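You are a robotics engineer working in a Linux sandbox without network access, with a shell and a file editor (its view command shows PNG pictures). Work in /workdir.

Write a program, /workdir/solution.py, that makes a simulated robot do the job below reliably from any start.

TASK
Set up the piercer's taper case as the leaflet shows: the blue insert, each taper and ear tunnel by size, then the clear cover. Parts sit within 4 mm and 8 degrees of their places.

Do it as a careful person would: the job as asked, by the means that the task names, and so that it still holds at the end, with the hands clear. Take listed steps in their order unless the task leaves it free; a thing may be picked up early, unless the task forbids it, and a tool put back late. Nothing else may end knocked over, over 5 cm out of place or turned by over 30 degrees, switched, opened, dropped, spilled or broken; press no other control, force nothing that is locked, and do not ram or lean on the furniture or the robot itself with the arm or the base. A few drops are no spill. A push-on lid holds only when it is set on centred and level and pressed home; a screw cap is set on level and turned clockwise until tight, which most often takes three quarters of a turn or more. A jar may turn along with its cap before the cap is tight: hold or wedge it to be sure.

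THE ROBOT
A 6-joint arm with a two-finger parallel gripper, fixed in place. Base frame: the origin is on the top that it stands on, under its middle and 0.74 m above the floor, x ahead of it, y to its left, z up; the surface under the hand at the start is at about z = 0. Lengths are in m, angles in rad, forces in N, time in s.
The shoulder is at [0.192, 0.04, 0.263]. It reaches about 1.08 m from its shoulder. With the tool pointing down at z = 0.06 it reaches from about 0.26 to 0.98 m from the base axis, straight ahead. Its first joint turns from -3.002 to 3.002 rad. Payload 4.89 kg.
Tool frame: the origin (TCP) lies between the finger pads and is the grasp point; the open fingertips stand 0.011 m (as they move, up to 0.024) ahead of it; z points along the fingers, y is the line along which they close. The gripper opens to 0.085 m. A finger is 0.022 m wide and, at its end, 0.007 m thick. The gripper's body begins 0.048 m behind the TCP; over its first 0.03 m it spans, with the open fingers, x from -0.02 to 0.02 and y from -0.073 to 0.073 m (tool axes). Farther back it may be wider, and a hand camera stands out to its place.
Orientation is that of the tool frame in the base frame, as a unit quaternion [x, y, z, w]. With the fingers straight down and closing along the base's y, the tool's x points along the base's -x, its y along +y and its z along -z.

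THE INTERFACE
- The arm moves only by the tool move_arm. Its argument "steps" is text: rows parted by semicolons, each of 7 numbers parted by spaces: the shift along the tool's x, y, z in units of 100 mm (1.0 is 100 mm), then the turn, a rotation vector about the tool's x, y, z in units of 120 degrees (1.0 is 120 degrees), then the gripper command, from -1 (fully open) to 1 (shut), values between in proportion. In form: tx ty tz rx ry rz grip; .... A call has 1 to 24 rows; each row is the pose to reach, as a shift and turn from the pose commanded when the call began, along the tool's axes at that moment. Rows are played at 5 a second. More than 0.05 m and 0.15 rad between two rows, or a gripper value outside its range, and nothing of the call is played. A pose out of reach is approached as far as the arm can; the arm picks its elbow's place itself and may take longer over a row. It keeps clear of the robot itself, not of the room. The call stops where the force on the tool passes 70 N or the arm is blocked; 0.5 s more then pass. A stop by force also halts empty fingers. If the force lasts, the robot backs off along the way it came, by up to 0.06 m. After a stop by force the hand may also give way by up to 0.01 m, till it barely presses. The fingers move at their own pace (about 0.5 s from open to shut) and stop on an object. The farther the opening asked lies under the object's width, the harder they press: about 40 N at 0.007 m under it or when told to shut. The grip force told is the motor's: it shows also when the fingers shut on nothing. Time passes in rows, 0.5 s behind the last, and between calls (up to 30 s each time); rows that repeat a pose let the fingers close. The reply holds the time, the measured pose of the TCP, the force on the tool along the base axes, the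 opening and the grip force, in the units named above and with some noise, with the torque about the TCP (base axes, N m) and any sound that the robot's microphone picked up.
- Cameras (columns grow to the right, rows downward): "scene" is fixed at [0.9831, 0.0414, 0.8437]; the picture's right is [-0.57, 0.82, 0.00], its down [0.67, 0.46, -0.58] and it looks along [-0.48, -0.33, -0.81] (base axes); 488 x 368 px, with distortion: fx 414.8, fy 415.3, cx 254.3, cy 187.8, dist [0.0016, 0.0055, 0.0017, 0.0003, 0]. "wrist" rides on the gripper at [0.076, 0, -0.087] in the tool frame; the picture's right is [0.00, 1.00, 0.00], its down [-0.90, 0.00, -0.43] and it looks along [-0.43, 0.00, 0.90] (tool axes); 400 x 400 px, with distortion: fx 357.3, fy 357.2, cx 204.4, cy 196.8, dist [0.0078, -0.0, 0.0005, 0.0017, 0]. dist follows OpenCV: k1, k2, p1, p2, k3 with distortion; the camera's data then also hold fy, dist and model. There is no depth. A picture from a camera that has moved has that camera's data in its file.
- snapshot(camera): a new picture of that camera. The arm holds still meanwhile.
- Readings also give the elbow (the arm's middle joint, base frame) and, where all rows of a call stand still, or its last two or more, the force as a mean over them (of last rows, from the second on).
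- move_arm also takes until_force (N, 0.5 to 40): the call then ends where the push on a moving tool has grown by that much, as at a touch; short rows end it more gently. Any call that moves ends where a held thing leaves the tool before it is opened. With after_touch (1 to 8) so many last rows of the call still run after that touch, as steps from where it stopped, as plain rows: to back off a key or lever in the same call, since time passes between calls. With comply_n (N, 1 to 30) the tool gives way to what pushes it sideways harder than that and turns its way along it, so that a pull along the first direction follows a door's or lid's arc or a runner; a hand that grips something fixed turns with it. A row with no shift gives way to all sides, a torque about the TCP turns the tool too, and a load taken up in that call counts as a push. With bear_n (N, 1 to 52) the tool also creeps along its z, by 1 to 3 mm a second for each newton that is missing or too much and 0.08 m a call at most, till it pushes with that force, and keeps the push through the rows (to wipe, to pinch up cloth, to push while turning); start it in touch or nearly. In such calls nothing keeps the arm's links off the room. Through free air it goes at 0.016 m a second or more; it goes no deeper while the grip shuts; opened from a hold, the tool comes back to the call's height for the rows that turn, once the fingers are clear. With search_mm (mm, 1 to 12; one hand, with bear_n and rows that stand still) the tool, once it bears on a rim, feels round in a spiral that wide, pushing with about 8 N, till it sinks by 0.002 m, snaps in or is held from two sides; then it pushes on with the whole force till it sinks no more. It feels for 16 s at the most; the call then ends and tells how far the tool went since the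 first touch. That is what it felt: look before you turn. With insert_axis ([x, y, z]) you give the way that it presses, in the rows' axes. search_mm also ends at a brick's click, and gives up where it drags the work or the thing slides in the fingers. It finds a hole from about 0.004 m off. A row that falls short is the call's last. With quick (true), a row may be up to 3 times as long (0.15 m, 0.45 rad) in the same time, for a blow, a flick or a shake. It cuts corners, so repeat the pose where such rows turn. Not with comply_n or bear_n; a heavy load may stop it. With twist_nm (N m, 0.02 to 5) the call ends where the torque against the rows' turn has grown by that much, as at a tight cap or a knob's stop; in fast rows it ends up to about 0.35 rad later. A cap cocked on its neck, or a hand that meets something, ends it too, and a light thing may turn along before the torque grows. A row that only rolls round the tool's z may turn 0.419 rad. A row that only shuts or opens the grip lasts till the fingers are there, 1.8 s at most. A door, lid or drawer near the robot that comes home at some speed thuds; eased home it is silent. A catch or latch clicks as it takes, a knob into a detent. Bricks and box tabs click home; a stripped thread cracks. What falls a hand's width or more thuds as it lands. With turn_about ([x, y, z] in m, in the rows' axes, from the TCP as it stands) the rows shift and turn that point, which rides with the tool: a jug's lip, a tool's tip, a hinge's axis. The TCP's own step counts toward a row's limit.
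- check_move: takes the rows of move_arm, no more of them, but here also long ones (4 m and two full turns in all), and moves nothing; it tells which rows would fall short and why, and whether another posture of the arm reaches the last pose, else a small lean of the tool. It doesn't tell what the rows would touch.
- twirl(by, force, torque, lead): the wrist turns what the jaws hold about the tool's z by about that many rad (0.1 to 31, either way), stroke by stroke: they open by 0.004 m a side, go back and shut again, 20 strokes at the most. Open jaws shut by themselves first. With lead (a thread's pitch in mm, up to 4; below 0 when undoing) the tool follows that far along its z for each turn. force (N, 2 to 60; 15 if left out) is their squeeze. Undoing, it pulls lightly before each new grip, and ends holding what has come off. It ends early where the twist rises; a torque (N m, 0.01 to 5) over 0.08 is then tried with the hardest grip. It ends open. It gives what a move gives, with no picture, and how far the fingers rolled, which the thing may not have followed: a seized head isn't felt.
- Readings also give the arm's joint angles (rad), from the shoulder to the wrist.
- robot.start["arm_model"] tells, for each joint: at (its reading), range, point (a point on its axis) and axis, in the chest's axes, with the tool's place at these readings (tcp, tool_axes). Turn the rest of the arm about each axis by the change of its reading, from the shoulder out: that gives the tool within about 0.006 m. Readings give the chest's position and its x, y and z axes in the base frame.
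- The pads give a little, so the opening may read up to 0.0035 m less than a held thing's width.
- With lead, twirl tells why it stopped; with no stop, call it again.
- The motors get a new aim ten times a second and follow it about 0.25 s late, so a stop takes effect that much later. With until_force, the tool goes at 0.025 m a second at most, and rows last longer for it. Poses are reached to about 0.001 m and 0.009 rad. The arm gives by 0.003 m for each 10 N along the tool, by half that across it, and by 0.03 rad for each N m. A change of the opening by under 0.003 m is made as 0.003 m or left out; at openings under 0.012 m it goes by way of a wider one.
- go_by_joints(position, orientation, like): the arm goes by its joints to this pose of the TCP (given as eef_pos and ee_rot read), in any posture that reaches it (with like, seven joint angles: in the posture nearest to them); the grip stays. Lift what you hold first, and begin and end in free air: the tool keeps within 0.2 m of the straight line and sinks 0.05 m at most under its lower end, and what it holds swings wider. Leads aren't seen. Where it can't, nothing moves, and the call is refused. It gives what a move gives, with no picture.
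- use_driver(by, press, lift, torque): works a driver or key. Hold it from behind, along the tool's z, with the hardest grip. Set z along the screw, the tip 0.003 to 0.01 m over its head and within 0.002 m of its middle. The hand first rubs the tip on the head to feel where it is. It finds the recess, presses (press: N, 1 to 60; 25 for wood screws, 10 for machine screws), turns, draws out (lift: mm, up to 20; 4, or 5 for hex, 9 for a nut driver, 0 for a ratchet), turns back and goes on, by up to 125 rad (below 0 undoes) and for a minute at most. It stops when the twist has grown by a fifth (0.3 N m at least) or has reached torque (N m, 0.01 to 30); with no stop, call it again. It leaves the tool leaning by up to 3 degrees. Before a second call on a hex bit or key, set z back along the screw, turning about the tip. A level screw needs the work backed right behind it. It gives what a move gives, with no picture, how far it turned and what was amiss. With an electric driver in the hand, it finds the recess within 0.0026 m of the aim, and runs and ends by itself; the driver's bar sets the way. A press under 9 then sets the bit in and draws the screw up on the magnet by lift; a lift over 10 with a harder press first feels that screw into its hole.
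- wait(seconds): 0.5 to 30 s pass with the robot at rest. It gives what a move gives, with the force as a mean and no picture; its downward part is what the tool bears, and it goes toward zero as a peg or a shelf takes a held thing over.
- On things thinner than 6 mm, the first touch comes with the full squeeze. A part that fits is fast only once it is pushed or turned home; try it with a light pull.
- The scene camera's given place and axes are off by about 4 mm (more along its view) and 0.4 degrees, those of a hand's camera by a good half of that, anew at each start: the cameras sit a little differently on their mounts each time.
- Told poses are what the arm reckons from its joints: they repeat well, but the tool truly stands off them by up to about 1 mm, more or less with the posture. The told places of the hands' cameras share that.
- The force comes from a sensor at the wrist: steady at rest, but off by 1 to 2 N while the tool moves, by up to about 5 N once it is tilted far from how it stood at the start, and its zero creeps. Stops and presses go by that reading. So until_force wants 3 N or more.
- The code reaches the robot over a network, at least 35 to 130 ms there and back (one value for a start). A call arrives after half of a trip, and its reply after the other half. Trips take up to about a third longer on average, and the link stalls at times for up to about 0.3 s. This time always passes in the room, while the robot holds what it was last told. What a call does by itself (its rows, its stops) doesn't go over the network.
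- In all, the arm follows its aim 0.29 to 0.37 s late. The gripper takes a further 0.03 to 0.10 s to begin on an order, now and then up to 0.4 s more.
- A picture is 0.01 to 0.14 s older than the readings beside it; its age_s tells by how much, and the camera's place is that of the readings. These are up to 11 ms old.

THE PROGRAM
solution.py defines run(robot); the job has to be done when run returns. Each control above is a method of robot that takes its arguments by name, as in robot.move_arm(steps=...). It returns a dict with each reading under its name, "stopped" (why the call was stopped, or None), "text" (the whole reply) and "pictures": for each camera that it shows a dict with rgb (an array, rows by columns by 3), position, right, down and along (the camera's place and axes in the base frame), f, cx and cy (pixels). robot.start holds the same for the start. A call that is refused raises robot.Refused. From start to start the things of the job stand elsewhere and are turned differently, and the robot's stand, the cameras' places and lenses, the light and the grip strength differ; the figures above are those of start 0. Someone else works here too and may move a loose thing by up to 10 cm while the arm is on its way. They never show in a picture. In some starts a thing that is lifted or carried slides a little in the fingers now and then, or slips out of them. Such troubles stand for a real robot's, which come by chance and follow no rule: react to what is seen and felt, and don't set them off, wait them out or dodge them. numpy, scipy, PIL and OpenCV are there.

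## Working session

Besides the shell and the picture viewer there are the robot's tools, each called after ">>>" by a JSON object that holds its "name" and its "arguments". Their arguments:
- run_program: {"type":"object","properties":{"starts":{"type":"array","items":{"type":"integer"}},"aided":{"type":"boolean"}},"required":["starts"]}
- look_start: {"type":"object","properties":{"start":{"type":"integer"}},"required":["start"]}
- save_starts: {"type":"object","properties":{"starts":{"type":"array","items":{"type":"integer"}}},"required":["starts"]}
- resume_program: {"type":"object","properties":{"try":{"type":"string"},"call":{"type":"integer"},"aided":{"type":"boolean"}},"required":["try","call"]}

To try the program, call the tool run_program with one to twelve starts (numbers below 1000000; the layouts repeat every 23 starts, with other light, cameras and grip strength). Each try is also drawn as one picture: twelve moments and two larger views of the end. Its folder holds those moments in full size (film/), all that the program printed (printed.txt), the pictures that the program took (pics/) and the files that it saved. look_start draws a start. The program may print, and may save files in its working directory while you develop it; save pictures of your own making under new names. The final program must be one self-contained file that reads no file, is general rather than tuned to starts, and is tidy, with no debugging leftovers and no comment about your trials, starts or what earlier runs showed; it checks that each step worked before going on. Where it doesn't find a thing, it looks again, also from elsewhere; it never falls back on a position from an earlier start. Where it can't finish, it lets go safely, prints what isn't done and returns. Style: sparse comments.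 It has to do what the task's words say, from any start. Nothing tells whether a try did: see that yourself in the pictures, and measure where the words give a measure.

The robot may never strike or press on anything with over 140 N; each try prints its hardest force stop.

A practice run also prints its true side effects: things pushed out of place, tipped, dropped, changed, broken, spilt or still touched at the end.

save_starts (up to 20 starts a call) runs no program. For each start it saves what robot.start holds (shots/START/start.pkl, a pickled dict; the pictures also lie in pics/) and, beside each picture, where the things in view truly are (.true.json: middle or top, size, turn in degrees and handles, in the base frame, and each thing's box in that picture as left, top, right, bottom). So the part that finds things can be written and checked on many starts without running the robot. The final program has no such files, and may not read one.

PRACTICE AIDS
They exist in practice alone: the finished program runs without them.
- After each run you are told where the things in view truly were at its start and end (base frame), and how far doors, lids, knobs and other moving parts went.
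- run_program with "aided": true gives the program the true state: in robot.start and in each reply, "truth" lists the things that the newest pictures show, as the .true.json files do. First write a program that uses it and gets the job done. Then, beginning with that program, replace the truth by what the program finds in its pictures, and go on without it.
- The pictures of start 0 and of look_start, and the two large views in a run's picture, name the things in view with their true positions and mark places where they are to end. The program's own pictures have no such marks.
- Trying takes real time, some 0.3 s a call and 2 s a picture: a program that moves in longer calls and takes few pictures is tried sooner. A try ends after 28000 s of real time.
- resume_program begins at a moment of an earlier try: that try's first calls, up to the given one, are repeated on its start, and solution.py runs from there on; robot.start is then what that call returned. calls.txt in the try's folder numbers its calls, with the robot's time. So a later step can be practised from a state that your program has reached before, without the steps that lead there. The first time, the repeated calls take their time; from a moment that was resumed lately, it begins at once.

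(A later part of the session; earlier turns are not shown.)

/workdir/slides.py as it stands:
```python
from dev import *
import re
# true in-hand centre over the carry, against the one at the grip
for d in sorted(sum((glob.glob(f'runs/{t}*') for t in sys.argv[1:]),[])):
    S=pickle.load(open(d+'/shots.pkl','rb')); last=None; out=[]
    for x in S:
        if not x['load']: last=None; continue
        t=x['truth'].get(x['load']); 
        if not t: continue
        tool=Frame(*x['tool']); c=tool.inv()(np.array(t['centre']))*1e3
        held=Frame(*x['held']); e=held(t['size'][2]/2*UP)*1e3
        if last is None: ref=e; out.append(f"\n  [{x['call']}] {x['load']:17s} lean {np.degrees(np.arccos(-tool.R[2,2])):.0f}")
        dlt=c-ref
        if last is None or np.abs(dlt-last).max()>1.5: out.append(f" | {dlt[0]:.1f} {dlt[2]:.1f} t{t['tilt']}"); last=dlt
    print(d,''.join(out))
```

```bash
cd /workdir && for s in 0 1 3 4 5 6 7 9 10 11; do echo == $s; grep -A3 "review" runs/015_start$s/log.txt | grep -v "^--" | cut -c1-150 | head -3; done; sed -n 376,412p runs/015_start6/log.txt | cut -c1-170
```

```text
== 0
[457] review t=786.8 cpu=61
[463]   settle insert q 0.58 (562.3,-227.1,11.5) yaw 174.2 tilt 0.0 err [-0.7 -0.1 -0.5] true yaw 174.0 tilt 0
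[469]   settle insert q 0.68 (562.5,-228.1,11.5) yaw 174.4 tilt 0.0 err [-0.5 -1.1 -0.5] true yaw 174.0 tilt 0
== 1
[614] review t=1071.7 cpu=93
[620]   settle insert q 0.60 (587.4,-65.0,11.5) yaw 108.4 tilt 0.0 err [-0.6  0.  -0.5] true yaw 108.0 tilt 0
[626]   settle insert q 0.58 (588.0,-65.2,11.5) yaw -71.7 tilt 0.0 err [-0.  -0.2 -0.5] true yaw 108.0 tilt 0
== 3
[454] review t=792.8 cpu=55
[460]   settle insert q 0.62 (690.6,-93.8,11.5) yaw 43.0 tilt 0.0 err [-0.4  0.2 -0.5] true yaw 43.0 tilt 0
[460]  located insert (690.6,-93.8,11.5) yaw 43.0 tilt 0.0 err [-0.4  0.2 -0.5] true yaw 43.0 tilt 0
== 4
[430] review t=739.1 cpu=55
[436]   settle insert q 0.64 (674.2,-147.8,11.5) yaw 90.4 tilt 0.0 err [ 0.2  0.2 -0.5] true yaw 91.0 tilt 0
[436]  located insert (674.2,-147.8,11.5) yaw 90.4 tilt 0.0 err [ 0.2  0.2 -0.5] true yaw 91.0 tilt 0
== 5
[472] review t=781.2 cpu=64
[478]   settle insert q 0.64 (587.2,-146.7,11.5) yaw 138.5 tilt 0.0 err [-0.8  0.3 -0.5] true yaw 139.0 tilt 0
[478]  located insert (587.2,-146.7,11.5) yaw 138.5 tilt 0.0 err [-0.8  0.3 -0.5] true yaw 139.0 tilt 0
== 6
[517] review t=856.1 cpu=71
[523]   settle insert q 0.59 (599.4,-179.1,11.5) yaw 179.6 tilt 0.0 err [ 1.4  0.9 -0.5] true yaw 180.0 tilt 0
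[529]   settle insert q 0.60 (599.4,-180.0,11.5) yaw -0.1 tilt 0.0 err [ 1.4  0.  -0.5] true yaw 180.0 tilt 0
== 7
[469] review t=785.8 cpu=61
[475]   settle insert q 0.61 (676.4,-130.4,11.5) yaw -49.1 tilt 0.0 err [ 0.4 -0.4 -0.5] true yaw -49.0 tilt 0
[475]  located insert (676.4,-130.4,11.5) yaw -49.1 tilt 0.0 err [ 0.4 -0.4 -0.5] true yaw -49.0 tilt 0
== 9
[677] review t=1233.0 cpu=89
[683]   settle insert q 0.66 (624.6,-185.1,11.5) yaw 62.2 tilt 0.0 err [-0.4 -0.1 -0.5] true yaw 62.0 tilt 0
[683]  located insert (624.6,-185.1,11.5) yaw 62.2 tilt 0.0 err [-0.4 -0.1 -0.5] true yaw 62.0 tilt 0
== 10
[451] review t=760.7 cpu=59
[457]   settle insert q 0.59 (658.3,-71.1,11.5) yaw -65.4 tilt 0.0 err [ 0.3 -0.1 -0.5] true yaw -65.0 tilt 0
[463]   settle insert q 0.70 (658.6,-71.1,11.5) yaw -65.8 tilt 0.0 err [ 0.6 -0.1 -0.5] true yaw -65.0 tilt 0
== 11
[700] review t=1187.2 cpu=124
[706]   settle insert q 0.64 (625.8,-97.6,11.5) yaw -74.8 tilt 0.0 err [-0.2  0.4 -0.5] true yaw -75.0 tilt 0
[706]  located insert (625.8,-97.6,11.5) yaw -74.8 tilt 0.0 err [-0.2  0.4 -0.5] true yaw -75.0 tilt 0
[517]  track case True q 0.81 (598.3,-157.0,7.0) yaw 180.0 tilt 0.0 err [ 0.3  1.  -0. ] true yaw -180.0 tilt 0
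[517]  seated 14 mm ear tunnel True q 0.61 (620.8,-133.0,12.3) tilt 1 err [0.8 0.  0.3] true tilt 0 off [-0.6 -0.   0.3]
[517] review t=856.1 cpu=71
[523]   settle insert q 0.59 (599.4,-179.1,11.5) yaw 179.6 tilt 0.0 err [ 1.4  0.9 -0.5] true yaw 180.0 tilt 0
[529]   settle insert q 0.60 (599.4,-180.0,11.5) yaw -0.1 tilt 0.0 err [ 1.4  0.  -0.5] true yaw 180.0 tilt 0
[529]   settle insert q 0.41 (639.7,-180.0,11.5) yaw -0.2 tilt 0.0 err [41.7 -0.  -0.5] true yaw 180.0 tilt 0
[529]   settle insert q 0.43 (575.3,-179.9,11.5) yaw -0.1 tilt 0.0 err [-22.7   0.1  -0.5] true yaw 180.0 tilt 0
[529]  search insert q 0.60 (599.4,-180.0,11.5) yaw -0.1 tilt 0.0 err [ 1.4  0.  -0.5] true yaw 180.0 tilt 0 cpu=75
[535]   settle insert q 0.51 (607.3,-179.3,11.5) yaw -0.5 tilt 0.0 err [ 9.3  0.7 -0.5] true yaw 180.0 tilt 0
[535]  search insert q 0.43 (575.3,-179.9,11.5) yaw -0.1 tilt 0.0 err [-22.7   0.1  -0.5] true yaw 180.0 tilt 0 cpu=75
[541]   settle insert q 0.44 (568.7,-179.1,11.5) yaw -0.4 tilt 0.0 err [-29.3   0.9  -0.5] true yaw 180.0 tilt 0
[541]  search insert q 0.41 (639.7,-180.0,11.5) yaw -0.2 tilt 0.0 err [41.7 -0.  -0.5] true yaw 180.0 tilt 0 cpu=76
[547]   settle insert q 0.36 (641.2,-179.1,11.5) yaw -0.4 tilt 0.0 err [43.2  0.9 -0.5] true yaw 180.0 tilt 0
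[547]  survey t=909.5 cpu=76
[569]   settle insert q 0.53 (598.8,-181.2,11.5) yaw 0.4 tilt 0.0 err [ 0.8 -1.2 -0.5] true yaw 180.0 tilt 0
[569]   settle insert q 0.36 (640.6,-180.8,11.5) yaw 0.5 tilt 0.0 err [42.6 -0.8 -0.5] true yaw 180.0 tilt 0
[569]   settle insert q 0.39 (567.5,-181.5,11.5) yaw -179.3 tilt 0.0 err [-30.5  -1.5  -0.5] true yaw 180.0 tilt 0
[569]  search insert q 0.53 (598.8,-181.2,11.5) yaw 0.4 tilt 0.0 err [ 0.8 -1.2 -0.5] true yaw 180.0 tilt 0 cpu=80
[575]   settle insert q 0.51 (606.9,-179.4,11.5) yaw -0.4 tilt 0.0 err [ 8.9  0.6 -0.5] true yaw 180.0 tilt 0
[575]  search insert q 0.39 (567.5,-181.5,11.5) yaw -179.3 tilt 0.0 err [-30.5  -1.5  -0.5] true yaw 180.0 tilt 0 cpu=80
[581]   settle insert q 0.44 (564.1,-179.2,11.5) yaw 179.7 tilt 0.0 err [-33.9   0.8  -0.5] true yaw 180.0 tilt 0
[581]  search insert q 0.36 (640.6,-180.8,11.5) yaw 0.5 tilt 0.0 err [42.6 -0.8 -0.5] true yaw 180.0 tilt 0 cpu=81
[587]   settle insert q 0.36 (640.9,-179.3,11.5) yaw -0.4 tilt 0.0 err [42.9  0.7 -0.5] true yaw 180.0 tilt 0
[587]  survey t=968.9 cpu=81
[609]   settle insert q 0.61 (599.6,-180.1,11.5) yaw -0.4 tilt 0.0 err [ 1.6 -0.1 -0.5] true yaw 180.0 tilt 0
[609]   settle insert q 0.40 (640.3,-180.3,11.5) yaw -0.3 tilt 0.0 err [42.3 -0.3 -0.5] true yaw 180.0 tilt 0
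[609]   settle insert q 0.52 (574.7,-179.9,11.5) yaw -0.4 tilt 0.0 err [-23.3   0.1  -0.5] true yaw 180.0 tilt 0
[609]  search insert q 0.61 (599.6,-180.1,11.5) yaw -0.4 tilt 0.0 err [ 1.6 -0.1 -0.5] true yaw 180.0 tilt 0 cpu=85
[615]   settle insert q 0.52 (605.8,-179.3,11.5) yaw -0.4 tilt 0.0 err [ 7.8  0.7 -0.5] true yaw 180.0 tilt 0
[615]  search insert q 0.52 (574.7,-179.9,11.5) yaw -0.4 tilt 0.0 err [-23.3   0.1  -0.5] true yaw 180.0 tilt 0 cpu=86
[621]   settle insert q 0.45 (573.6,-179.1,11.5) yaw -0.4 tilt 0.0 err [-24.4   0.9  -0.5] true yaw 180.0 tilt 0
[621]  search insert q 0.40 (640.3,-180.3,11.5) yaw -0.3 tilt 0.0 err [42.3 -0.3 -0.5] true yaw 180.0 tilt 0 cpu=87
[627]   settle insert q 0.37 (641.1,-179.3,11.5) yaw -0.4 tilt 0.0 err [43.1  0.7 -0.5] true yaw 180.0 tilt 0
[627]  located insert (599.4,-179.1,11.5) yaw 179.6 tilt 0.0 err [ 1.4  0.9 -0.5] true yaw 180.0 tilt 0
[633]  track insert True q 0.67 (598.9,-180.5,11.5) yaw 179.9 tilt 0.0 err [ 0.9 -0.5 -0.5] true yaw 180.0 tilt 0
[633]  seated 10 mm taper True q 0.51 (686.5,-179.8,38.5) tilt 2 err [ 1.5  0.2 -0.5] true tilt 0 off [ 0.   0.1 -0.1]
[633]  track insert True q 0.67 (598.9,-180.5,11.5) yaw 179.9 tilt 0.0 err [ 0.9 -0.5 -0.5] true yaw 180.0 tilt 0
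```

```bash
cd /workdir && cat src/c_view.py src/d_shape.py
```

```text
# ---------------------------------------------------------------- pictures

Tint = namedtuple("Tint", "hue strength pure")
CELL = 0.002
CHART_CORNER, CHART_SIZE = np.array([-0.1, -0.7]), (650, 520)
CHART_PLACES = CHART_CORNER + CELL * np.dstack(np.meshgrid(*map(np.arange, CHART_SIZE)))


def blur(image, sigma):
    return cv2.GaussianBlur(image, (0, 0), sigma)


def corners(low, high):
    return grid(*zip(low, high))


class Optics:
    """The hand camera's true seat and its colour cast."""

    def __init__(self, picture, tool):
        self.mount = Frame(camera_axes(picture).T @ (picture["position"] - tool.p), np.eye(3))
        self.casts = []

    @property
    def cast(self):
        return np.median(self.casts[:12], 0)


def camera_axes(picture):
    return Rotation.from_matrix(np.stack([picture[k] for k in ("right", "down", "along")], 1)).as_matrix()


class View:
    def __init__(self, picture, tool, width, optics):
        self.rgb, self.tool, self.optics = picture["rgb"], tool, optics
        self.seat = Frame(tool.p, camera_axes(picture))
        self.f = picture["f"]
        self.scale = np.array([self.f, picture.get("fy", self.f)])
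        self.centre = np.array([picture["cx"], picture["cy"]])
        self.dist = picture.get("dist", np.zeros(5))
        self.clear = np.pad(np.ones(np.subtract(self.rgb.shape[:2], 6), np.uint8), 3)
        self.hide([tool(corners(*box)) for box in hand_boxes(width)[:-2]], 22 if width > 0.08 else 1)
        colours = self.rgb[self.clear > 0][::7] + np.float32(1)
        self.level = np.median(colours)
        optics.casts.append(np.median(colours / colours.mean(1, keepdims=True), 0))
        self.layers = {}

    @property
    def camera(self):
        return self.seat @ self.optics.mount

    def project(self, points):
        local = self.camera.inv()(points)
        x, y = np.moveaxis(local[..., :2] / np.maximum(local[..., 2:], 0.01), -1, 0).clip(-2, 2)
        k1, k2, p1, p2, _ = self.dist
        r2 = x * x + y * y
        k = 1 + k1 * r2 + k2 * r2 * r2 + 2 * (p1 * y + p2 * x)
        return np.stack([x * k + p2 * r2, y * k + p1 * r2], -1) * self.scale + self.centre

    def hide(self, hulls, margin):
        for hull in hulls:
            outline = cv2.convexHull(np.round(self.project(hull)).astype(np.int32))
            cv2.fillConvexPoly(self.clear, outline, 0)
            cv2.polylines(self.clear, [outline], True, 0, 2 * margin)

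    def without(self, hulls):
        view = copy.copy(self)
        view.clear = self.clear.copy()
        view.hide(hulls, 3)
        return view

    def shows(self, pixels):
        u, v = np.moveaxis(np.round(pixels).astype(int), -1, 0)
        return self.clear[v.clip(0, len(self.clear) - 1), u.clip(0, self.clear.shape[1] - 1)] > 0

    def layer(self, tint):
        """Per pixel: how much of the tint it has, then the logarithms of red, green and blue."""
        if tint not in self.layers:
            image = blur(self.rgb / (self.optics.cast * self.level).astype(np.float32), 0.6)
            r, g, b = cv2.split(image)
            chroma = (r - (g + b) / 2 + 0.866j * (g - b)) * np.exp(-1j * np.radians(tint.hue))
            if tint.pure:
                amount = np.maximum(chroma.real - 1.5 * np.abs(chroma.imag), 0)
            else:
                amount = blur(chroma.real * g / (g * g + 0.2), 0.7)
            self.layers = {tint: np.dstack([amount / tint.strength, np.log(image + 0.08)]).astype(np.float32)}
        return self.layers[tint]

    def darkness(self, size):
        """How much darker each pixel is than the ground round it."""
        brightness = self.layer(WARM)[..., 1:].max(2)
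        return cv2.morphologyEx(brightness, cv2.MORPH_BLACKHAT, np.ones((size, size), np.uint8))


def chart(views, paint, heights):
    """Lays paint(view) on level planes; gives the mean over the views, at the height where it is least."""
    images = [np.dstack([paint(view) * view.clear, view.clear]).astype(np.float32) for view in views]
    means = []
    for z in heights:
        total = 0
        for view, image in zip(views, images):
            world = view.camera.inv()
            lens = np.r_[np.c_[np.diag(view.scale), view.centre], [[0, 0, 1]]]
            plane = np.c_[world.R[:, :2] * CELL, world(np.r_[CHART_CORNER, z])]
            total = total + cv2.warpPerspective(image, lens @ plane, CHART_SIZE,
                                                flags=cv2.INTER_LINEAR | cv2.WARP_INVERSE_MAP)
        means.append(total[..., 0] / (total[..., 1] + 0.05))
    return np.min(means, 0)


def peaks(score, count, apart):
    """The best cells of a chart."""
    score = score.copy()
    for _ in range(count):
        cell = cv2.minMaxLoc(score)[3]
        yield cell[::-1]
        cv2.circle(score, cell, int(apart / CELL), -1e3, -1)


WARM = Tint(45, 0.05, False)
TEAL = Tint(165, 0.03, False)
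COLOURS = [Tint(hue, 0.4, True) for hue in (274, 213, 144, 43, 337)] + [WARM]


# ---------------------------------------------------------------- the things

# Edges: the thing's tint ends, anything changes, it is darker inside, a dark line, a bright line.
TINT, STEP, SHADE, LINE, GLEAM = range(5)
COLUMNS = np.array([-88, -56, -22, 13, 49, 86]) * MM
FLOOR, PEG_ROW, INSERT_ROW = np.array([4, -24, 22]) * MM


class Edges(namedtuple("Edges", "points tangents outward kinds")):
    def where(self, keep):
        return Edges(*(part[keep] for part in self))


def join(parts):
    return Edges(*map(np.concatenate, zip(*parts)))


def spokes(count):
    angles = (np.arange(count) + 0.5) * 2 * np.pi / count
    return np.c_[np.cos(angles), np.sin(angles), 0 * angles]


def circle(centre, radius, kind, rise=0.0, count=24):
    out = spokes(count)
    return Edges(centre + radius * out, np.cross(UP, out), out + rise * UP, np.full(count, kind))


def segment(a, b, outward, kind, pitch):
    count = max(2, int(np.linalg.norm(b - a) / pitch))
    points = a + np.outer((np.arange(count) + 0.5) / count, b - a)
    return Edges(points, np.tile(b - a, (count, 1)), np.tile(outward, (count, 1)), np.full(count, kind))


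def rectangle(centre, half, kind, pitch):
    ends = centre + np.array([[1, 1, 0], [-1, 1, 0], [-1, -1, 0], [1, -1, 0]]) * np.r_[half[:2], 0]
    return join([segment(a, b, np.cross(b - a, UP), kind, pitch) for a, b in zip(ends, np.roll(ends, -1, 0))])


def box_outline(low, high, eye, kind, pitch):
    """The edges of a box that part the faces turned to the eye from the others."""
    faces = [(axis, side, np.eye(3)[axis] * (2 * side - 1)) for axis in range(3) for side in (0, 1)]
    seen = [(eye - (low, high)[side]) @ normal > 0 for _, side, normal in faces]
    parts = []
    for (i, s, first), front in zip(faces, seen):
        for (j, t, second), also in zip(faces, seen):
            if front and not also and i != j:
                ends = np.array([low, high])
                ends[:, i], ends[:, j] = ends[s, i], ends[t, j]
                parts.append(segment(*ends, first + second, kind, pitch))
    return join(parts)


def box_skin(low, high, pitch):
    points = grid(*(np.linspace(a, b, int((b - a) / pitch) + 2) for a, b in zip(low, high)))
    return points[np.any((points == low) | (points == high), 1)]


class Shape:
    """Its origin is the middle of its underside. A part is gripped over its width at the height middle,
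    with the fingertips at the height tips, and goes into its seat by depth, under the force push.
    A fit of the quality plain is believed anywhere, one of faint where the thing is expected.
    It rights itself from a tilt of steady."""
    round = steel = False
    plain, faint, steady, viewing_height = 0.3, 0.22, 0.1, 0.28


class Block(Shape):
    turns = np.radians(np.arange(0, 180, 3))

    def __init__(self, size, tint, shade):
        self.size, self.tint, self.shade = np.array(size) * MM, tint, shade
        self.high = self.size * [0.5, 0.5, 1]
        self.low = self.high - self.size
        self.hull = corners(self.low, self.high)
        self.skin = box_skin(self.low, self.high, 5 * MM)

    def edges(self, eye):
        return box_outline(self.low, self.high, eye, TINT, 6 * MM)

    def chart(self, views):
        return chart(views, self.paint, (0, self.size[2]))

    def paint(self, view):
        return (view.layer(self.tint)[..., 0] - self.shade).clip(-0.4, 0.4)

    def pattern(self, points):
        """What the chart should and should not show round the origin."""
        outside = np.max(np.abs(points) - self.high[:2], -1)
        return outside < 0, (outside > 0) & (outside < 12 * MM)


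class Insert(Block):
    turns = np.radians(np.arange(0, 360, 3))
    width, middle, tips, depth = np.array([38, 11, 7, 5]) * MM
    plain, faint, push = 0.6, 0.4, 45

    def __init__(self):
        super().__init__((214, 38, 15), COLOURS[1], 0.7)

    def edges(self, eye):
        holes = [circle([x, 0, self.size[2]], (5.3 + i) * MM, SHADE) for i, x in enumerate(COLUMNS)]
        return join([box_outline(self.low, self.high, eye, TINT, 4 * MM), *holes])


class Case(Block):
    turns = Insert.turns

    def __init__(self):
        super().__init__((242, 116, 14), WARM, 0)
        ribs = rectangle([0, INSERT_ROW, 7.5 * MM], np.array([109.5, 21.5]) * MM, GLEAM, 5 * MM)
        parts = [ribs.where(np.any(np.abs(ribs.points[:, :2] - [0, INSERT_ROW]) < [0.098, 0.013], 1)),
                 rectangle(12 * MM * UP, np.array([119.7, 56.6]) * MM, GLEAM, 7 * MM)]
        walls = self.skin[np.any(np.abs(self.skin[:, :2]) == self.high[:2], 1) | (self.skin[:, 2] == 0)]
        skin = [walls.clip([-1, -1, FLOOR], 1), parts[0].points]
        for i, x in enumerate(COLUMNS):
            label = np.array([x, -44 * MM, FLOOR + 0.3 * MM])
            peg = circle([x, PEG_ROW, self.size[2]], (2 + i) * MM, STEP, count=8 + 3 * i)
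            letters = rectangle(label + np.array([5.1, -0.45, 0]) * MM, np.array([6.4, 1.9]) * MM, SHADE, 1.2 * MM)
            digits = rectangle(label + np.array([-7.6, 0.05, 0]) * MM, np.array([3.5, 2.55]) * MM, SHADE, 1.5 * MM)
            parts += [peg, letters, digits]
            skin.append(peg.points)
        self.marks, self.skin = join(parts), np.concatenate(skin)

    def edges(self, eye):
        return self.marks

    def chart(self, views):
        return chart(views, lambda view: view.darkness(7).clip(0, 0.3), [7 * MM])

    def pattern(self, points):
        gap = KDTree(self.marks.points[:, :2]).query(points)[0]
        return gap < 4 * MM, (gap > 6 * MM) & (gap < 20 * MM)


class Rack(Block):
    def __init__(self):
        super().__init__((172, 116, 6), WARM, 0.6)

    def add_cups(self, feet):
        """A cup is as wide as the taper with its foot in it needs; an empty one counts as the widest."""
        for cup in grid([-55.5, 0, 55.5], [-29, 29], [0]) * MM:
            number = min([5, *np.flatnonzero(np.linalg.norm(feet - cup, axis=1) < 0.015)])
            rim = cup + (9.3 + number) * MM * spokes(24)
            self.skin = np.r_[self.skin, rim + 12 * MM * UP, rim + 18 * MM * UP]


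class Cover(Block):
    width, middle, tips, depth = np.array([16, 108, 101, 10]) * MM
    push = 10

    def __init__(self):
        super().__init__((233, 107, 90), TEAL, 0.6)
        handle = np.array([[-26, -8, 90], [26, 8, 116]]) * MM
        self.hull = np.r_[self.hull, corners(*handle)]
        self.skin = np.r_[self.skin, box_skin(*handle, 5 * MM)]

    def edges(self, eye):
        handle = rectangle(116 * MM * UP, np.array([23.5, 5.5]) * MM, STEP, 1.2 * MM)
        return join([super().edges(eye), handle])


class Leaflet(Block):
    """It stands like a tent, with the printed side toward its -y."""
    turns = Insert.turns

    def __init__(self):
        super().__init__((420, 193, 265), WARM, 0.6)
        skin = box_skin(self.low - [0.03, 0, 0], self.high + [0.03, 0, 0], 12 * MM)
        self.hull, self.skin = (np.c_[p[:, 0], p[:, 1] * (1 - p[:, 2] / self.size[2]), p[:, 2]] for p in (self.hull, skin))

    def edges(self, eye):
        feet, ridge = self.hull[[0, 4]], self.hull[[1, 5]]
        sides = [segment(a, b, a * [1, 0, 0], TINT, 8 * MM) for a, b in zip(feet, ridge)]
        return join([segment(*feet, feet.mean(0), TINT, 8 * MM), *sides])

    def chart(self, views):
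        return chart(views, self.paint, [0])

    def pattern(self, points):
        front = points[..., 1] < self.low[1] + 0.03
        return [part & front for part in super().pattern(points)]


class Round(Shape):
    """A turned shape, given by heights and radii in mm."""
    round, bore, viewing_height = True, 0.0, 0.22

    def __init__(self, number, heights, radii):
        self.number, self.tint = number, COLOURS[number]
        self.steel = self.tint is WARM
        self.heights, self.radii = np.array(heights) * MM, np.array(radii) * MM
        self.length = self.heights[-1]
        levels = np.linspace(0, self.length, int(self.length / 0.004) + 1)
        self.hull = self.skin = np.concatenate([self.radius(z) * spokes(12) + z * UP for z in levels])

    def radius(self, z):
        return np.interp(z, self.heights, self.radii)

    def contour(self, eye, levels, kind):
        """The lines along which the side turns away from the eye."""
        r = self.radius(levels)
        slope = (self.radius(levels + 1e-4) - r) / 1e-4
        cosine = (r + slope * (eye[2] - levels)) / (np.hypot(*eye[:2]) + 1e-9)
        sides = []
        for angle in heading(eye) + np.outer([1, -1], np.arccos(cosine.clip(-1, 1))):
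            out = np.c_[np.cos(angle), np.sin(angle), 0 * angle]
            side = Edges(r[:, None] * out + np.outer(levels, UP), slope[:, None] * out + UP, out, np.full(len(r), kind))
            sides.append(side.where(np.abs(cosine) < 0.95))
        return join(sides)

    def visible(self, edges, eye):
        """Leaves out what the shape hides itself, and outline that lies in front of it."""
        probes = edges.points + 0.4 * MM * unit(edges.outward) * np.where(edges.kinds == SHADE, -1, 1)[:, None]
        steps = np.linspace(-1, 1, 60) ** 3 * 1.2 * self.length
        x, y, z = (probes[:, None] + steps[:, None] * unit(eye - probes)[:, None]).T
        r = np.hypot(x, y)
        solid = (z > 0) & (z < self.length) & (r < self.radius(z)) & (r > self.bore)
        return edges.where(~solid[steps > 0].any(0) & ~(solid.any(0) & (edges.kinds == TINT)))


class Taper(Round):
    middle, tips, depth = np.array([24, 17.5, 15]) * MM
    plain, faint, steady = 0.36, 0.15, 0.16

    def __init__(self, number):
        super().__init__(number, (0, 32, 69.3 + 2.8 * number), (5 + number, 5 + number, 2.1))
        self.width = (11.7 + 2 * number) * MM

    def edges(self, eye):
        side = STEP if self.steel else TINT
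        levels = np.r_[13, 16, 24, 32.5:self.length / MM:5] * MM
        rings = [circle(z * MM * UP, self.width / 2 - 0.4 * MM, LINE) for z in (20.5, 28.5)]
        tip = circle(self.length * UP, self.radii[-1], side, 1, 8)
        return self.visible(join([self.contour(eye, levels, side), tip, *rings]), eye)


class Tunnel(Round):
    middle, tips, depth = np.array([8, 1.5, 10]) * MM
    plain, faint, steady = 0.48, 0.3, 0.46

    def __init__(self, number):
        super().__init__(number, (0, 4, 12, 16), np.array([6.85, 5, 5, 6.85]) + number)
        self.width, self.bore = 2 * self.radii[0], (4.05 + number) * MM

    def edges(self, eye):
        side = STEP if self.steel else TINT
        parts = [self.contour(eye, np.array([2, 5, 7, 9, 11, 14]) * MM, side)]
        for z, rise in ((0, -1), (self.length, 1)):
            parts += [circle(z * UP, self.width / 2, side, rise), circle(z * UP, self.bore, SHADE, -rise)]
        return self.visible(join(parts), eye)
```

```bash
cd /workdir && cat src/e_fit.py src/f_find.py
```

```text
# ---------------------------------------------------------------- fitting a shape to pictures

Fit = namedtuple("Fit", "frame quality")


class Trace:
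    """A shape's edges as one view should show them."""

    def __init__(self, shape, frame, view):
        camera = view.camera
        edges = shape.edges(frame.inv()(camera.p))
        self.view, self.image, self.kinds = view, view.layer(shape.tint), edges.kinds
        self.points = frame(edges.points)
        normals = unit(np.cross(edges.tangents @ frame.R.T, self.points - camera.p))
        self.normals = normals * np.sign(np.sum(normals * (edges.outward @ frame.R.T), 1, keepdims=True))
        flat = self.normals @ camera.R[:, :2]
        self.across = unit(flat)
        self.pixel = (self.points - camera.p) @ camera.R[:, 2] * np.linalg.norm(flat, axis=1) / view.f
        self.pixels = view.project(self.points)
        self.shown = view.shows(self.pixels)

    def respond(self, pixels):
        """How plainly each edge shows at these pixels; 1 is plain."""
        span = np.where(self.kinds >= LINE, np.maximum(1.8, 1.5 * MM / (np.abs(self.pixel) + 1e-6)), 1.2)
        inner, middle, outer = (cv2.remap(self.image, (pixels + (k * span)[:, None] * self.across).astype(np.float32),
                                          None, cv2.INTER_LINEAR) for k in (-1, 0, 1))
        inside, on, outside = (np.maximum(np.maximum(s[..., 1], s[..., 2]), s[..., 3]) for s in (inner, middle, outer))
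        change = inner - outer
        return np.choose(self.kinds, [change[..., 0] / 0.6, np.linalg.norm(change[..., 1:], axis=-1) / 0.35,
                                      (outside - inside) / 0.2, (np.minimum(inside, outside) - on) / 0.15,
                                      (on - np.maximum(inside, outside)) / 0.15])

    def offsets(self, reach):
        """How far outward each edge really lies, and how sure that is."""
        steps = np.arange(-reach - 1, reach + 1.1, 0.33)[:, None]
        response = self.respond(self.pixels + steps[..., None] * self.across)
        best = np.argmax(np.tanh(response / 2) * np.exp(-0.3 * (steps / reach) ** 2), 0)
        top = response[best, np.arange(len(best))]
        share = np.maximum(response - 0.7 * top, 0) * (np.abs(steps - steps[best, 0]) < 1.5)
        offset = (share * steps).sum(0) / (share.sum(0) + 1e-9)
        return offset, np.tanh(np.maximum(top, 0)) ** 2 * self.shown * (np.abs(offset) < reach)


def facing(views, shape, frame):
    return [view for view in views if view.shows(view.project(frame(shape.skin[::7]))).mean() > 0.15]


def slide(shape, frame, views, reach=0.0, step=1.5 * MM):
    """The best of all level shifts of a frame within reach."""
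    steps = np.arange(-int(reach / step), int(reach / step) + 1) * step
    shifts = grid(steps, steps, [0.0])
    total, count = np.zeros(len(shifts)), 20.0
    for view in views:
        trace = Trace(shape, frame, view)
        pixels = view.project(trace.points + shifts[:, None])
        shown = view.shows(pixels)
        total, count = total + (np.tanh(trace.respond(pixels)) * shown).sum(1), count + shown.sum(1)
    best = np.argmax(total / count)
    return Fit(frame.moved(shifts[best]), (total / count)[best])


def refine(shape, seed, views, spread, axes=np.eye(3), reaches=(4, 3, 2, 1.5, 1.5), mount_spread=None):
    """Pulls a frame onto the edges in the views. Spread is how far it is free to shift (mm) and to
    turn (degrees) about the axes; with mount_spread the camera's seat is corrected along with it."""
    freedom = np.r_[spread, np.zeros(6) if mount_spread is None else mount_spread]
    freedom = freedom * np.tile(np.repeat([MM, np.radians(1)], 3), 2)
    pivot = seed(shape.hull.mean(0))
    frame, change = seed, np.zeros(12)
    for reach in reaches if views else ():
        rows, misses, weights = [], [], []
        for view in views:
            trace, camera = Trace(shape, frame, view), view.camera
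            offset, sure = trace.offsets(reach)
            n, points = trace.normals, trace.points
            rows.append(np.c_[n @ axes, np.cross(points - pivot, n) @ axes, -n @ camera.R,
                              -np.cross(points - camera.p, n) @ camera.R] * freedom / trace.pixel[:, None])
            misses.append(offset)
            weights.append(sure)
        J, miss, sure = map(np.concatenate, (rows, misses, weights))
        step, weight = np.zeros(12), sure
        for _ in range(4):
            step = np.linalg.solve(J.T * weight @ J + np.eye(12), J.T * weight @ miss - change)
            weight = sure / (1 + ((miss - J @ step) / (0.3 * reach)) ** 2)
        change += step
        shift, turn, _, _ = (change * freedom).reshape(4, 3)
        turn = rot(axes @ turn)
        frame = Frame(pivot + axes @ shift + turn @ (seed.p - pivot), turn @ seed.R)
        if mount_spread is not None:
            _, _, shift, turn = (step * freedom).reshape(4, 3)
            views[0].optics.mount = views[0].optics.mount @ Frame(shift, rot(turn))
    return slide(shape, frame, views)


def best_of(fits):
    return max(fits, key=lambda fit: fit.quality, default=Fit(None, -1.0))


def calibrate(shape, frame, views):
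    """Finds the camera's seat from views of one thing with the wrist rolled differently."""
    optics, seen, turns = views[0].optics, [], np.radians([0, -0.8, 0.8, -1.6, 1.6])
    for view in views:
        tries = [frame.moved(z * MM * UP, turn * UP) for z in range(-9, 10, 3) for turn in turns]
        rough = best_of(slide(shape, start, [view], 14 * MM, 1.2 * MM) for start in tries)
        seen.append(refine(shape, rough.frame, [view], (2, 2, 3, 0, 0, 1)).frame)
        frame, turns = Frame(frame.p, seen[-1].R), [0.0]
    rows = np.concatenate([np.c_[np.eye(3)[:, :2], -view.seat.R] for view in views])
    both = np.linalg.lstsq(rows, np.concatenate([own.p - frame.p for own in seen]), rcond=None)[0]
    optics.mount = optics.mount.moved(both[2:])
    return refine(shape, frame.moved(np.r_[both[:2], 0]), views, (3, 3, 0, 0, 0, 1),
                  reaches=(3, 3, 2, 2, 1.5, 1.5), mount_spread=[2] * 3 + [0.2] * 3)


# ---------------------------------------------------------------- finding things

LEVEL = np.array([1, 1, 0, 0, 0, 1])
FREE = np.array([3, 3, 2, 8, 8, 8])


def standing(place, z, yaw=0.0):
    return Frame(np.r_[place[:2], z], spin(yaw))


def tilt(frame):
    return np.arccos(np.clip(frame.R[2, 2], -1, 1))


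def block_seeds(shape, views, count):
    """Where the shape's pattern matches the chart best."""
    image = shape.chart(views)
    half = int((np.hypot(*shape.high[:2]) + 0.02) / CELL)
    steps = np.arange(-half, half + 1) * CELL
    wanted, unwanted = shape.pattern(np.dstack(np.meshgrid(steps, steps)))
    pattern = blur((wanted / wanted.sum() - unwanted / unwanted.sum()).astype(np.float32), 0.8)
    best, yaws = np.full_like(image, -9), np.zeros_like(image)
    for yaw in shape.turns:
        turned = cv2.warpAffine(pattern, cv2.getRotationMatrix2D((half, half), -np.degrees(yaw), 1), pattern.shape)
        score = cv2.filter2D(image, -1, turned, borderType=cv2.BORDER_CONSTANT)
        yaws[score > best] = yaw
        best = np.maximum(best, score)
    return [standing(CHART_PLACES[cell], 0, yaws[cell]) for cell in peaks(best, count, 0.03)]


def settle_block(shape, seed, views, reach, turns=(0,)):
    views = facing(views, shape, seed)
    rough = best_of(slide(shape, seed.moved(0, np.radians(turn) * UP), views, reach) for turn in turns)
    return refine(shape, rough.frame, views, 3 * LEVEL)


def round_seeds(shape, views, lying, area):
    """Spots of the shape's colour; for steel, dark spots or a standing taper's dark rings."""
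    height = shape.width / 2 if lying else shape.middle + 3 * MM
    radius, ringed = shape.width / 2 / CELL, isinstance(shape, Taper)
    if shape.steel:
        image = chart(views, lambda view: view.darkness(7 if ringed else 21).clip(0, 0.6), [height])
    else:
        image = chart(views, lambda view: view.layer(shape.tint)[..., 0].clip(0, 1), [height])
    if shape.steel and ringed and not lying:
        r = np.hypot(*np.mgrid[-15:16, -15:16])
        ring, beyond = np.exp(-(r - radius) ** 2), (r > 1.5 * radius) & (r < 15)
        score = cv2.filter2D(image, -1, ring / ring.sum() - beyond / beyond.sum())
    else:
        score = blur(image, 0.7 * radius) - (1 + shape.steel) * blur(image, 2 * radius)
    return [CHART_PLACES[cell] for cell in peaks(score * area, 8 if shape.steel else 4, 0.02) if score[cell] > 0.005]


def resting(shape, place, floor, lean=0.0, yaw=0.0):
    """The shape with its middle over a place, leaning that much toward yaw, and touching the floor."""
    R = spin(yaw) @ rot([0, lean, 0])
    return Frame(np.r_[place[:2] - shape.middle * R[:2, 2], floor - (shape.hull @ R[2]).min()], R)


def settle_round(shape, place, views, floors, reach, lying):
    if isinstance(shape, Taper):
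        leans = [(np.pi / 2, yaw) for yaw in np.arange(32) * np.pi / 16] if lying else [(0, 0)]
    elif lying:
        leans = [(np.pi / 2, yaw) for yaw in np.arange(8) * np.pi / 8]
    else:
        leans = [(0, 0)] + [(0.4, yaw) for yaw in np.arange(6) * np.pi / 3]
    seeds = [resting(shape, place, floor, *lean) for floor in floors for lean in leans]
    views = facing(views, shape, seeds[0])
    rough = sorted((slide(shape, seed, views, reach, max(1.5 * MM, reach / 9)) for seed in seeds),
                   key=lambda fit: -fit.quality)
    fit = best_of(refine(shape, fit.frame, views, FREE, reaches=(3, 2, 2, 1.5, 1.5))
                  for fit in rough[:3] if fit.quality > 0.1)
    if fit.frame is None:
        return fit
    if tilt(fit.frame) < 0.6:
        floor = min(floors, key=lambda z: abs(z - fit.frame.p[2]))
        plumb = refine(shape, standing(fit.frame(shape.middle * UP), floor), views, 2 * LEVEL)
        propped = len(floors) > 1 and tilt(fit.frame) > 0.14
        fit = plumb if plumb.quality > fit.quality - (0.03 if propped else 0.12) else fit
    if shape.steel and isinstance(shape, Taper):
        clutter = np.mean([slide(shape, fit.frame.moved(4 * MM * aside), views).quality for aside in spokes(8)])
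        return Fit(fit.frame, fit.quality - clutter)
    return fit
```

```bash
cd /workdir && grep -n "STOP\|SOUND\|TROUBLE\|TRUTH" runs/015_start8/log.txt | cut -c1-220 | head -30; echo; grep -n -B12 -A8 "STOP" runs/015_start10/log.txt | cut -c1-220 | head -60
```

```text
55:[74]  TROUBLE in install : the insert does not stay in its place
198:[278]   STOP stopped in row 12: the held thing left the tool; the commanded pose is now the measured one |  F [0.4, 0.3, -0.6] T [-0.04, 0.05, 0.01]
199:[278]   SOUND ['heard: thud']
200:[278]   TROUBLE in place : stopped in row 12: the held thing left the tool; the commanded pose is now the measured one
201:[279] TRUTH 20 mm taper moved [0.601, -0.005, 0.012] -> [0.381, 0.09, 0.011] tilt 90
205:[280]  TRUTH 20 mm taper moved [0.381, 0.09, 0.011] -> [0.233, 0.13, 0.011] tilt 90
206:[284]  TRUTH 20 mm taper moved [0.233, 0.13, 0.011] -> [0.243, 0.127, 0.011] tilt 90
208:[286]  TRUTH 20 mm taper moved [0.242, 0.128, 0.011] -> [0.238, 0.129, 0.011] tilt 90
209:[288]  TRUTH 20 mm taper moved [0.238, 0.129, 0.011] -> [0.079, -0.179, -0.729] tilt 90
210:[288]  SOUND ['heard: thud, thud, thud, thud']
219:[354]  TROUBLE in locate : the 20 mm taper was not found
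226:[417]  TROUBLE in locate : the 20 mm taper was not found
233:[481]  TROUBLE in locate : the 20 mm taper was not found

27-[33]  search 20 mm ear tunnel q 0.69 (391.4,-56.2,8.0) tilt 0 err [ 0.4 -0.2  0. ] true tilt 0 cpu=32
28-[33]  search 20 mm taper q 0.48 (841.5,-80.6,41.6) tilt 0 err [ 0.5 -0.6 -0.4] true tilt 0 cpu=33
29-[39]   settle 20 mm taper q 0.47 (841.2,-80.9,41.6) tilt 0 err [ 0.2 -0.9 -0.4] true tilt 0
30-[39]  located 20 mm taper (841.2,-80.9,41.6) tilt 0 err [ 0.2 -0.9 -0.4] true tilt 0
31-[39] install insert t=87.3 cpu=33
32-[45]   settle insert q 0.91 (567.6,-263.8,7.5) yaw 2.2 tilt 0.0 err [-0.4 -0.8 -0.5] true yaw 2.0 tilt 0
33-[45]  located insert (567.6,-263.8,7.5) yaw 2.2 tilt 0.0 err [-0.4 -0.8 -0.5] true yaw 2.0 tilt 0
34-[45]  pick insert t=99.2 cpu=34
35-[45]   chose (567.6,-263.8,29.5) yaw 2 lean 0 gap 21.6
36-[48]   track insert True q 0.89 (567.8,-263.9,7.5) yaw 2.2 tilt 0.0 err [-0.2 -0.9 -0.5] true yaw 2.0 tilt 0
37-[50]   feel False off [-0.1 -0.1 -0.5] mrad [ 6.   0.1 -1.8] F [0.0, 0.2, 0.5] T [-0.04, -0.02, 0.03]
38-[51]   opening 0.0 -> 38.0 40.4
39:[52]   STOP stopped in row 4: the held thing left the tool; the commanded pose is now the measured one |  F [0.3, -0.3, -0.4] T [0.03, 0.05, 0.0]
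40-[52]   TROUBLE in pick : stopped in row 4: the held thing left the tool; the commanded pose is now the measured one
41-[53] opening 14.0 -> 14.0 0.1
42-[53] released
43-[53] install insert t=113.4 cpu=34
44-[59]   settle insert q 0.91 (566.5,-249.7,7.5) yaw 3.3 tilt 0.0 err [-0.5 -0.7 -0.5] true yaw 3.0 tilt 0
45-[59]  located insert (566.5,-249.7,7.5) yaw 3.3 tilt 0.0 err [-0.5 -0.7 -0.5] true yaw 3.0 tilt 0
46-[59]  pick insert t=124.8 cpu=35
47-[59]   chose (566.5,-249.7,29.5) yaw 3 lean 0 gap 21.6
--
49-[64]   feel False off [ 0.4  0.1 -0.1] mrad [-5.9 -2.2 -0. ] F [0.2, -0.4, 0.3] T [0.05, 0.04, 0.03]
50-[65]   opening 0.0 -> 38.0 40.7
51-[66]  place insert t=136.8 cpu=35
52-[66]   chose (657.4,-71.3,33.5) yaw -65 lean 0 gap 6.5
53-[68]   hold q 0.56 [ 0.2 -0.1 29.6] lean 0.1 w 38.0 (657.0,-71.1,136.2) yaw -65.5 tilt 0.2 err [ 0.  -1.1  0.2] true yaw -65.0 tilt 0
54-[68]   track case True q 0.81 (637.1,-80.3,7.0) yaw -65.3 tilt 0.0 err [ 0.1 -0.3  0. ] true yaw -65.0 tilt 0
55-[70]   hold q 0.67 [ 0.1 -0.1 29.7] lean 0.0 w 38.0 (657.7,-71.4,50.8) yaw -65.0 tilt 0.2 err [ 0.7 -1.4 -0.2] true yaw -65.0 tilt 0
56-[70]   track case True q 0.80 (637.2,-80.5,7.0) yaw -65.3 tilt 0.0 err [ 0.2 -0.5  0. ] true yaw -65.0 tilt 0
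57-[72]   hold q 0.74 [ 0.1 -0.1 29.8] lean 0.0 w 38.0 (656.7,-71.3,22.6) yaw -65.5 tilt 0.1 err [ 0.7 -1.3 -0.4] true yaw -65.0 tilt 0
58-[72]   track case True q 0.73 (637.0,-80.8,7.0) yaw -65.4 tilt 0.0 err [-0.  -0.8  0. ] true yaw -65.0 tilt 0
59-[77]   tucked [-0.1, 0.2, 1.9] [-0.11, -0.06, 0.0]
60-[78]   feel True off [0.5 0.  2.2] mrad [0.  0.  0.8] F [0.1, -0.6, 0.8] T [0.04, -0.06, 0.05]
61:[79]   STOP stopped in row 6: the force on the tool passed its limit at 70 N (the readings are from after the stop); the commanded pose is now the measured one |  F [0.0, 0.1, 1.8] T [-0.04, 0.01, 0.0]
62-[80]   press 45 -1.7 [0.2, 0.0, 0.6]
63-[81]   opening 44.0 -> 44.5 0.0
64-[82]   released
65-[88]  track case True q 0.79 (638.0,-80.3,7.0) yaw -65.1 tilt 0.0 err [ 0.  -0.3  0. ] true yaw -65.0 tilt 0
66-[88]   settle insert q 0.81 (658.2,-71.1,11.5) yaw -65.4 tilt 0.0 err [ 0.2 -1.1 -0.5] true yaw -65.0 tilt 0
67-[88]  seated insert True q 0.80 (658.2,-71.1,11.5) yaw -65.4 tilt 0.0 err [ 0.2 -1.1 -0.5] true yaw -65.0 tilt 0 off [0.1 0.2 0. ]
68-[88] install 10 mm taper t=171.7 cpu=36
69-[94]   settle 10 mm taper q 0.61 (870.6,-171.3,40.6) tilt 0 err [-0.4 -1.3 -0.4] true tilt 0
```

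```bash
cd /workdir && for s in 0 1 2 3 4 5 6 7 8 9 10 11; do grep -h -B3 "left the tool" runs/015_start$s/log.txt | grep "place\|STOP" | cut -c1-170 | sed "s/^/$s: /" | head -8; done; python3 slides.py 015 | tail -30
```

```text
0: [52]   STOP stopped in row 4: the held thing left the tool; the commanded pose is now the measured one |  F [0.8, -0.1, 0.2] T [0.01, 0.11, -0.01]
1: [302]  STOP stopped in row 16: the held thing left the tool; the commanded pose is now the measured one |  F [0.0, -1.0, 0.1] T [0.13, -0.04, -0.02]
6: [149]  place 14 mm taper t=268.5 cpu=43
6: [150]   STOP stopped in row 11: the held thing left the tool; the commanded pose is now the measured one |  F [0.3, 0.1, 0.2] T [-0.01, 0.04, 0.0]
6: [150]   TROUBLE in place : stopped in row 11: the held thing left the tool; the commanded pose is now the measured one
8: [277]  place 20 mm taper t=488.5 cpu=44
8: [278]   STOP stopped in row 12: the held thing left the tool; the commanded pose is now the measured one |  F [0.4, 0.3, -0.6] T [-0.04, 0.05, 0.01]
8: [278]   TROUBLE in place : stopped in row 12: the held thing left the tool; the commanded pose is now the measured one
9: [267]  place 18 mm taper t=477.2 cpu=56
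9: [268]   STOP stopped in row 7: the held thing left the tool; the commanded pose is now the measured one |  F [1.1, 0.1, 0.0] T [-0.01, 0.15, -0.02]
9: [268]   TROUBLE in place : stopped in row 7: the held thing left the tool; the commanded pose is now the measured one
9: [296]   STOP stopped in row 4: the held thing left the tool; the commanded pose is now the measured one |  F [-1.2, -0.8, -0.9] T [0.19, -0.11, -0.14]
10: [52]   STOP stopped in row 4: the held thing left the tool; the commanded pose is now the measured one |  F [0.3, -0.3, -0.4] T [0.03, 0.05, 0.0]
11: [147]   STOP stopped in row 4: the held thing left the tool; the commanded pose is now the measured one |  F [0.4, -2.0, -1.6] T [0.15, -0.04, -0.09]
11: [285]   STOP stopped in row 4: the held thing left the tool; the commanded pose is now the measured one |  F [-0.5, 0.9, -0.3] T [-0.12, -0.05, -0.01]
  [301] 12 mm ear tunnel  lean 0 | -0.1 0.2 t0
  [330] 14 mm ear tunnel  lean 5 | 0.4 -0.7 t0
  [359] 16 mm ear tunnel  lean 0 | 0.7 -0.6 t0
  [407] 18 mm ear tunnel  lean 0 | -0.2 0.0 t0
  [455] 20 mm ear tunnel  lean 0 | -0.4 -0.4 t0
  [497] cover             lean 0 | 0.4 -0.6 t1
runs/015_start8 
  [54] insert            lean 0 | 0.2 0.1 t0
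  [95] insert            lean 1 | -0.1 -0.2 t0
  [130] 10 mm taper       lean 4 | 1.4 -1.3 t1
  [159] 12 mm taper       lean 1 | 2.1 -0.5 t0
  [190] 14 mm taper       lean 20 | 2.5 -1.3 t0
  [221] 16 mm taper       lean 19 | 1.2 -0.1 t1
  [250] 18 mm taper       lean 5 | 1.8 -0.5 t0
runs/015_start9 
  [55] insert            lean 0 | -0.1 0.4 t0
  [91] 10 mm taper       lean 0 | 0.2 -0.1 t0
  [125] 12 mm taper       lean 0 | -0.0 0.0 t0
  [160] 14 mm taper       lean 5 | 0.5 0.0 t0
  [215] 16 mm taper       lean 5 | 0.1 0.1 t0
  [343] 18 mm taper       lean 0 | 0.6 -0.2 t0
  [418] 20 mm taper       lean 1 | 0.2 -0.5 t1
  [456] 18 mm taper       lean 0 | 0.1 -0.5 t0
  [487] 10 mm ear tunnel  lean 0 | 0.2 0.4 t0
  [516] 12 mm ear tunnel  lean 0 | 0.8 -0.1 t0
  [546] 14 mm ear tunnel  lean 5 | -0.1 0.5 t0
  [576] 16 mm ear tunnel  lean 0 | 0.7 -0.0 t0
  [608] 18 mm ear tunnel  lean 0 | -0.3 -0.5 t0
  [662] 20 mm ear tunnel  lean 0 | 0.6 0.1 t0
  [705] cover             lean 1 | 0.7 -0.3 t0
```

```bash
cd /workdir && for d in runs/01[0-5]_*; do grep -h -B4 -A14 "STOP.*left the tool" $d/log.txt 2>/dev/null | grep "chose\|STOP\|TRUTH\|SOUND\|located\|place " | cut -c1-130 | sed "s/^/${d#runs/}: /" ; done | head -120
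```

```text
012_start2: [177]   chose (968.0,-278.3,48.9) yaw -15 lean 10 gap 37.5
012_start2: [184]   STOP stopped in row 4: the held thing left the tool; the commanded pose is now the measured one |  F [0.1, 0.5, -0.3] T [-
012_start2: [199]  located 18 mm taper (927.8,-293.9,16.6) tilt 91 err [-0.2 -0.9  0.6] true tilt 90
012_start2: [199]   chose (936.2,-296.7,35.5) yaw -19 lean 35 gap 14.0
012_start2: [209]  located 18 mm taper (928.8,-293.6,15.5) tilt 89 err [ 0.8 -0.6 -0.5] true tilt 90
012_start9: [179]  place 18 mm taper t=316.6 cpu=43
012_start9: [179]   chose (647.0,-141.8,45.1) yaw -118 lean -0 gap 16.3
012_start9: [180]   STOP stopped in row 12: the held thing left the tool; the commanded pose is now the measured one |  F [0.0, -0.1, -0.2] T 
012_start9: [180]   SOUND ['heard: thud']
012_start9: [180]   TROUBLE in place : stopped in row 12: the held thing left the tool; the commanded pose is now the measured one
012_start9: [195]  located 18 mm taper (754.1,-191.3,11.0) tilt 103 err [ 0.1  0.7 -1. ] true tilt 104
012_start9: [195]   chose (746.5,-187.8,27.1) yaw -25 lean -35 gap 5.7
015_start0: [45]   chose (553.1,-331.5,29.5) yaw -7 lean 0 gap 21.6
015_start0: [52]   STOP stopped in row 4: the held thing left the tool; the commanded pose is now the measured one |  F [0.8, -0.1, 0.2] T [0.
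015_start0: [59]  located insert (552.1,-337.7,7.5) yaw 178.1 tilt 0.0 err [ 0.1  0.3 -0.5] true yaw 178.0 tilt 0
015_start0: [59]   chose (552.1,-337.7,29.5) yaw -182 lean 0 gap 21.6
015_start0: [67]  place insert t=137.3 cpu=34
015_start0: [67]   chose (565.2,-226.9,33.6) yaw -186 lean -0 gap 6.5
015_start1: [301]  chose (560.2,-260.0,22.0) yaw 0 lean -58 gap 9.7
015_start1: [302]  STOP stopped in row 16: the held thing left the tool; the commanded pose is now the measured one |  F [0.0, -1.0, 0.1] T [0
015_start1: [302]  SOUND ['heard: thud']
015_start1: [322]  located 12 mm ear tunnel (548.3,-300.7,8.1) tilt 90 err [0.3 0.3 1.1] true tilt 90
015_start1: [322]   chose (547.6,-294.3,28.2) yaw -84 lean 30 gap 15.2
015_start10: [45]   chose (567.6,-263.8,29.5) yaw 2 lean 0 gap 21.6
015_start10: [52]   STOP stopped in row 4: the held thing left the tool; the commanded pose is now the measured one |  F [0.3, -0.3, -0.4] T [0
015_start10: [59]  located insert (566.5,-249.7,7.5) yaw 3.3 tilt 0.0 err [-0.5 -0.7 -0.5] true yaw 3.0 tilt 0
015_start10: [59]   chose (566.5,-249.7,29.5) yaw 3 lean 0 gap 21.6
015_start10: [66]  place insert t=136.8 cpu=35
015_start10: [66]   chose (657.4,-71.3,33.5) yaw -65 lean 0 gap 6.5
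015_start11: [140]   chose (981.8,-241.8,49.9) yaw -75 lean 25 gap 9.1
015_start11: [147]   STOP stopped in row 4: the held thing left the tool; the commanded pose is now the measured one |  F [0.4, -2.0, -1.6] T [
015_start11: [166]  located 14 mm taper (957.1,-274.9,15.1) tilt 101 err [ 0.1 -1.9 -1.9] true tilt 104
015_start11: [166]   chose nothing
015_start11: [166]   chose nothing
015_start11: [166]   chose nothing
015_start11: [166]   chose nothing
015_start11: [166]   chose nothing
015_start11: [278]   chose (957.2,-195.4,48.3) yaw 45 lean 5 gap 24.4
015_start11: [285]   STOP stopped in row 4: the held thing left the tool; the commanded pose is now the measured one |  F [-0.5, 0.9, -0.3] T [
015_start11: [293]  located 16 mm taper (958.9,-194.8,44.8) tilt 0 err [-0.1  0.2 -0.2] true tilt 0
015_start11: [293]   chose (957.8,-195.1,48.3) yaw -165 lean -5 gap 19.9
015_start11: [300]  place 16 mm taper t=554.2 cpu=92
015_start11: [300]   chose (628.9,-109.5,46.8) yaw 105 lean -5 gap 35.5
015_start6: [149]  place 14 mm taper t=268.5 cpu=43
015_start6: [149]   chose (621.3,-179.3,45.8) yaw -0 lean 0 gap 13.9
015_start6: [150]   STOP stopped in row 11: the held thing left the tool; the commanded pose is now the measured one |  F [0.3, 0.1, 0.2] T [-
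015_start6: [150]   SOUND ['heard: thud']
015_start6: [150]   TROUBLE in place : stopped in row 11: the held thing left the tool; the commanded pose is now the measured one
015_start6: [169]  located 14 mm taper (745.3,-211.7,11.6) tilt 82 err [ 0.3  1.3 -0.4] true tilt 82
015_start6: [169]   chose (755.6,-215.8,26.4) yaw -22 lean 10 gap 7.7
015_start8: [277]  place 20 mm taper t=488.5 cpu=44
015_start8: [277]   chose (650.9,-67.5,44.7) yaw -96 lean -1 gap 15.1
015_start8: [278]   STOP stopped in row 12: the held thing left the tool; the commanded pose is now the measured one |  F [0.4, 0.3, -0.6] T [
015_start8: [278]   SOUND ['heard: thud']
015_start8: [278]   TROUBLE in place : stopped in row 12: the held thing left the tool; the commanded pose is now the measured one
015_start8: [279] TRUTH 20 mm taper moved [0.601, -0.005, 0.012] -> [0.381, 0.09, 0.011] tilt 90
015_start8: [280]  TRUTH 20 mm taper moved [0.381, 0.09, 0.011] -> [0.233, 0.13, 0.011] tilt 90
015_start8: [284]  TRUTH 20 mm taper moved [0.233, 0.13, 0.011] -> [0.243, 0.127, 0.011] tilt 90
015_start8: [286]  TRUTH 20 mm taper moved [0.242, 0.128, 0.011] -> [0.238, 0.129, 0.011] tilt 90
015_start8: [288]  TRUTH 20 mm taper moved [0.238, 0.129, 0.011] -> [0.079, -0.179, -0.729] tilt 90
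015_start8: [288]  SOUND ['heard: thud, thud, thud, thud']
015_start9: [267]  place 18 mm taper t=477.2 cpu=56
015_start9: [267]   chose (647.7,-141.7,44.6) yaw -118 lean 0 gap 17.0
015_start9: [268]   STOP stopped in row 7: the held thing left the tool; the commanded pose is now the measured one |  F [1.1, 0.1, 0.0] T [-0
015_start9: [268]   SOUND ['heard: thud, thud']
015_start9: [268]   TROUBLE in place : stopped in row 7: the held thing left the tool; the commanded pose is now the measured one
015_start9: [269] TRUTH 18 mm taper moved [0.794, -0.153, 0.01] -> [0.814, -0.135, 0.01] tilt 90
015_start9: [288]  located 18 mm taper (814.1,-135.3,10.0) tilt 90 err [ 0.1 -0.3 -0. ] true tilt 90
015_start9: [288]   chose (807.6,-127.9,29.0) yaw 131 lean 30 gap 16.2
015_start9: [296]   STOP stopped in row 4: the held thing left the tool; the commanded pose is now the measured one |  F [-1.2, -0.8, -0.9] T 
015_start9: [315]  located 18 mm taper (814.0,-132.9,8.2) tilt 99 err [0.  0.1 0.2] true tilt 99
015_start9: [315]   chose (808.3,-126.4,27.1) yaw 131 lean 35 gap 11.2
015_start9: [323]  chose (614.9,8.6,28.9) yaw 30 lean -65 gap 17.3
```

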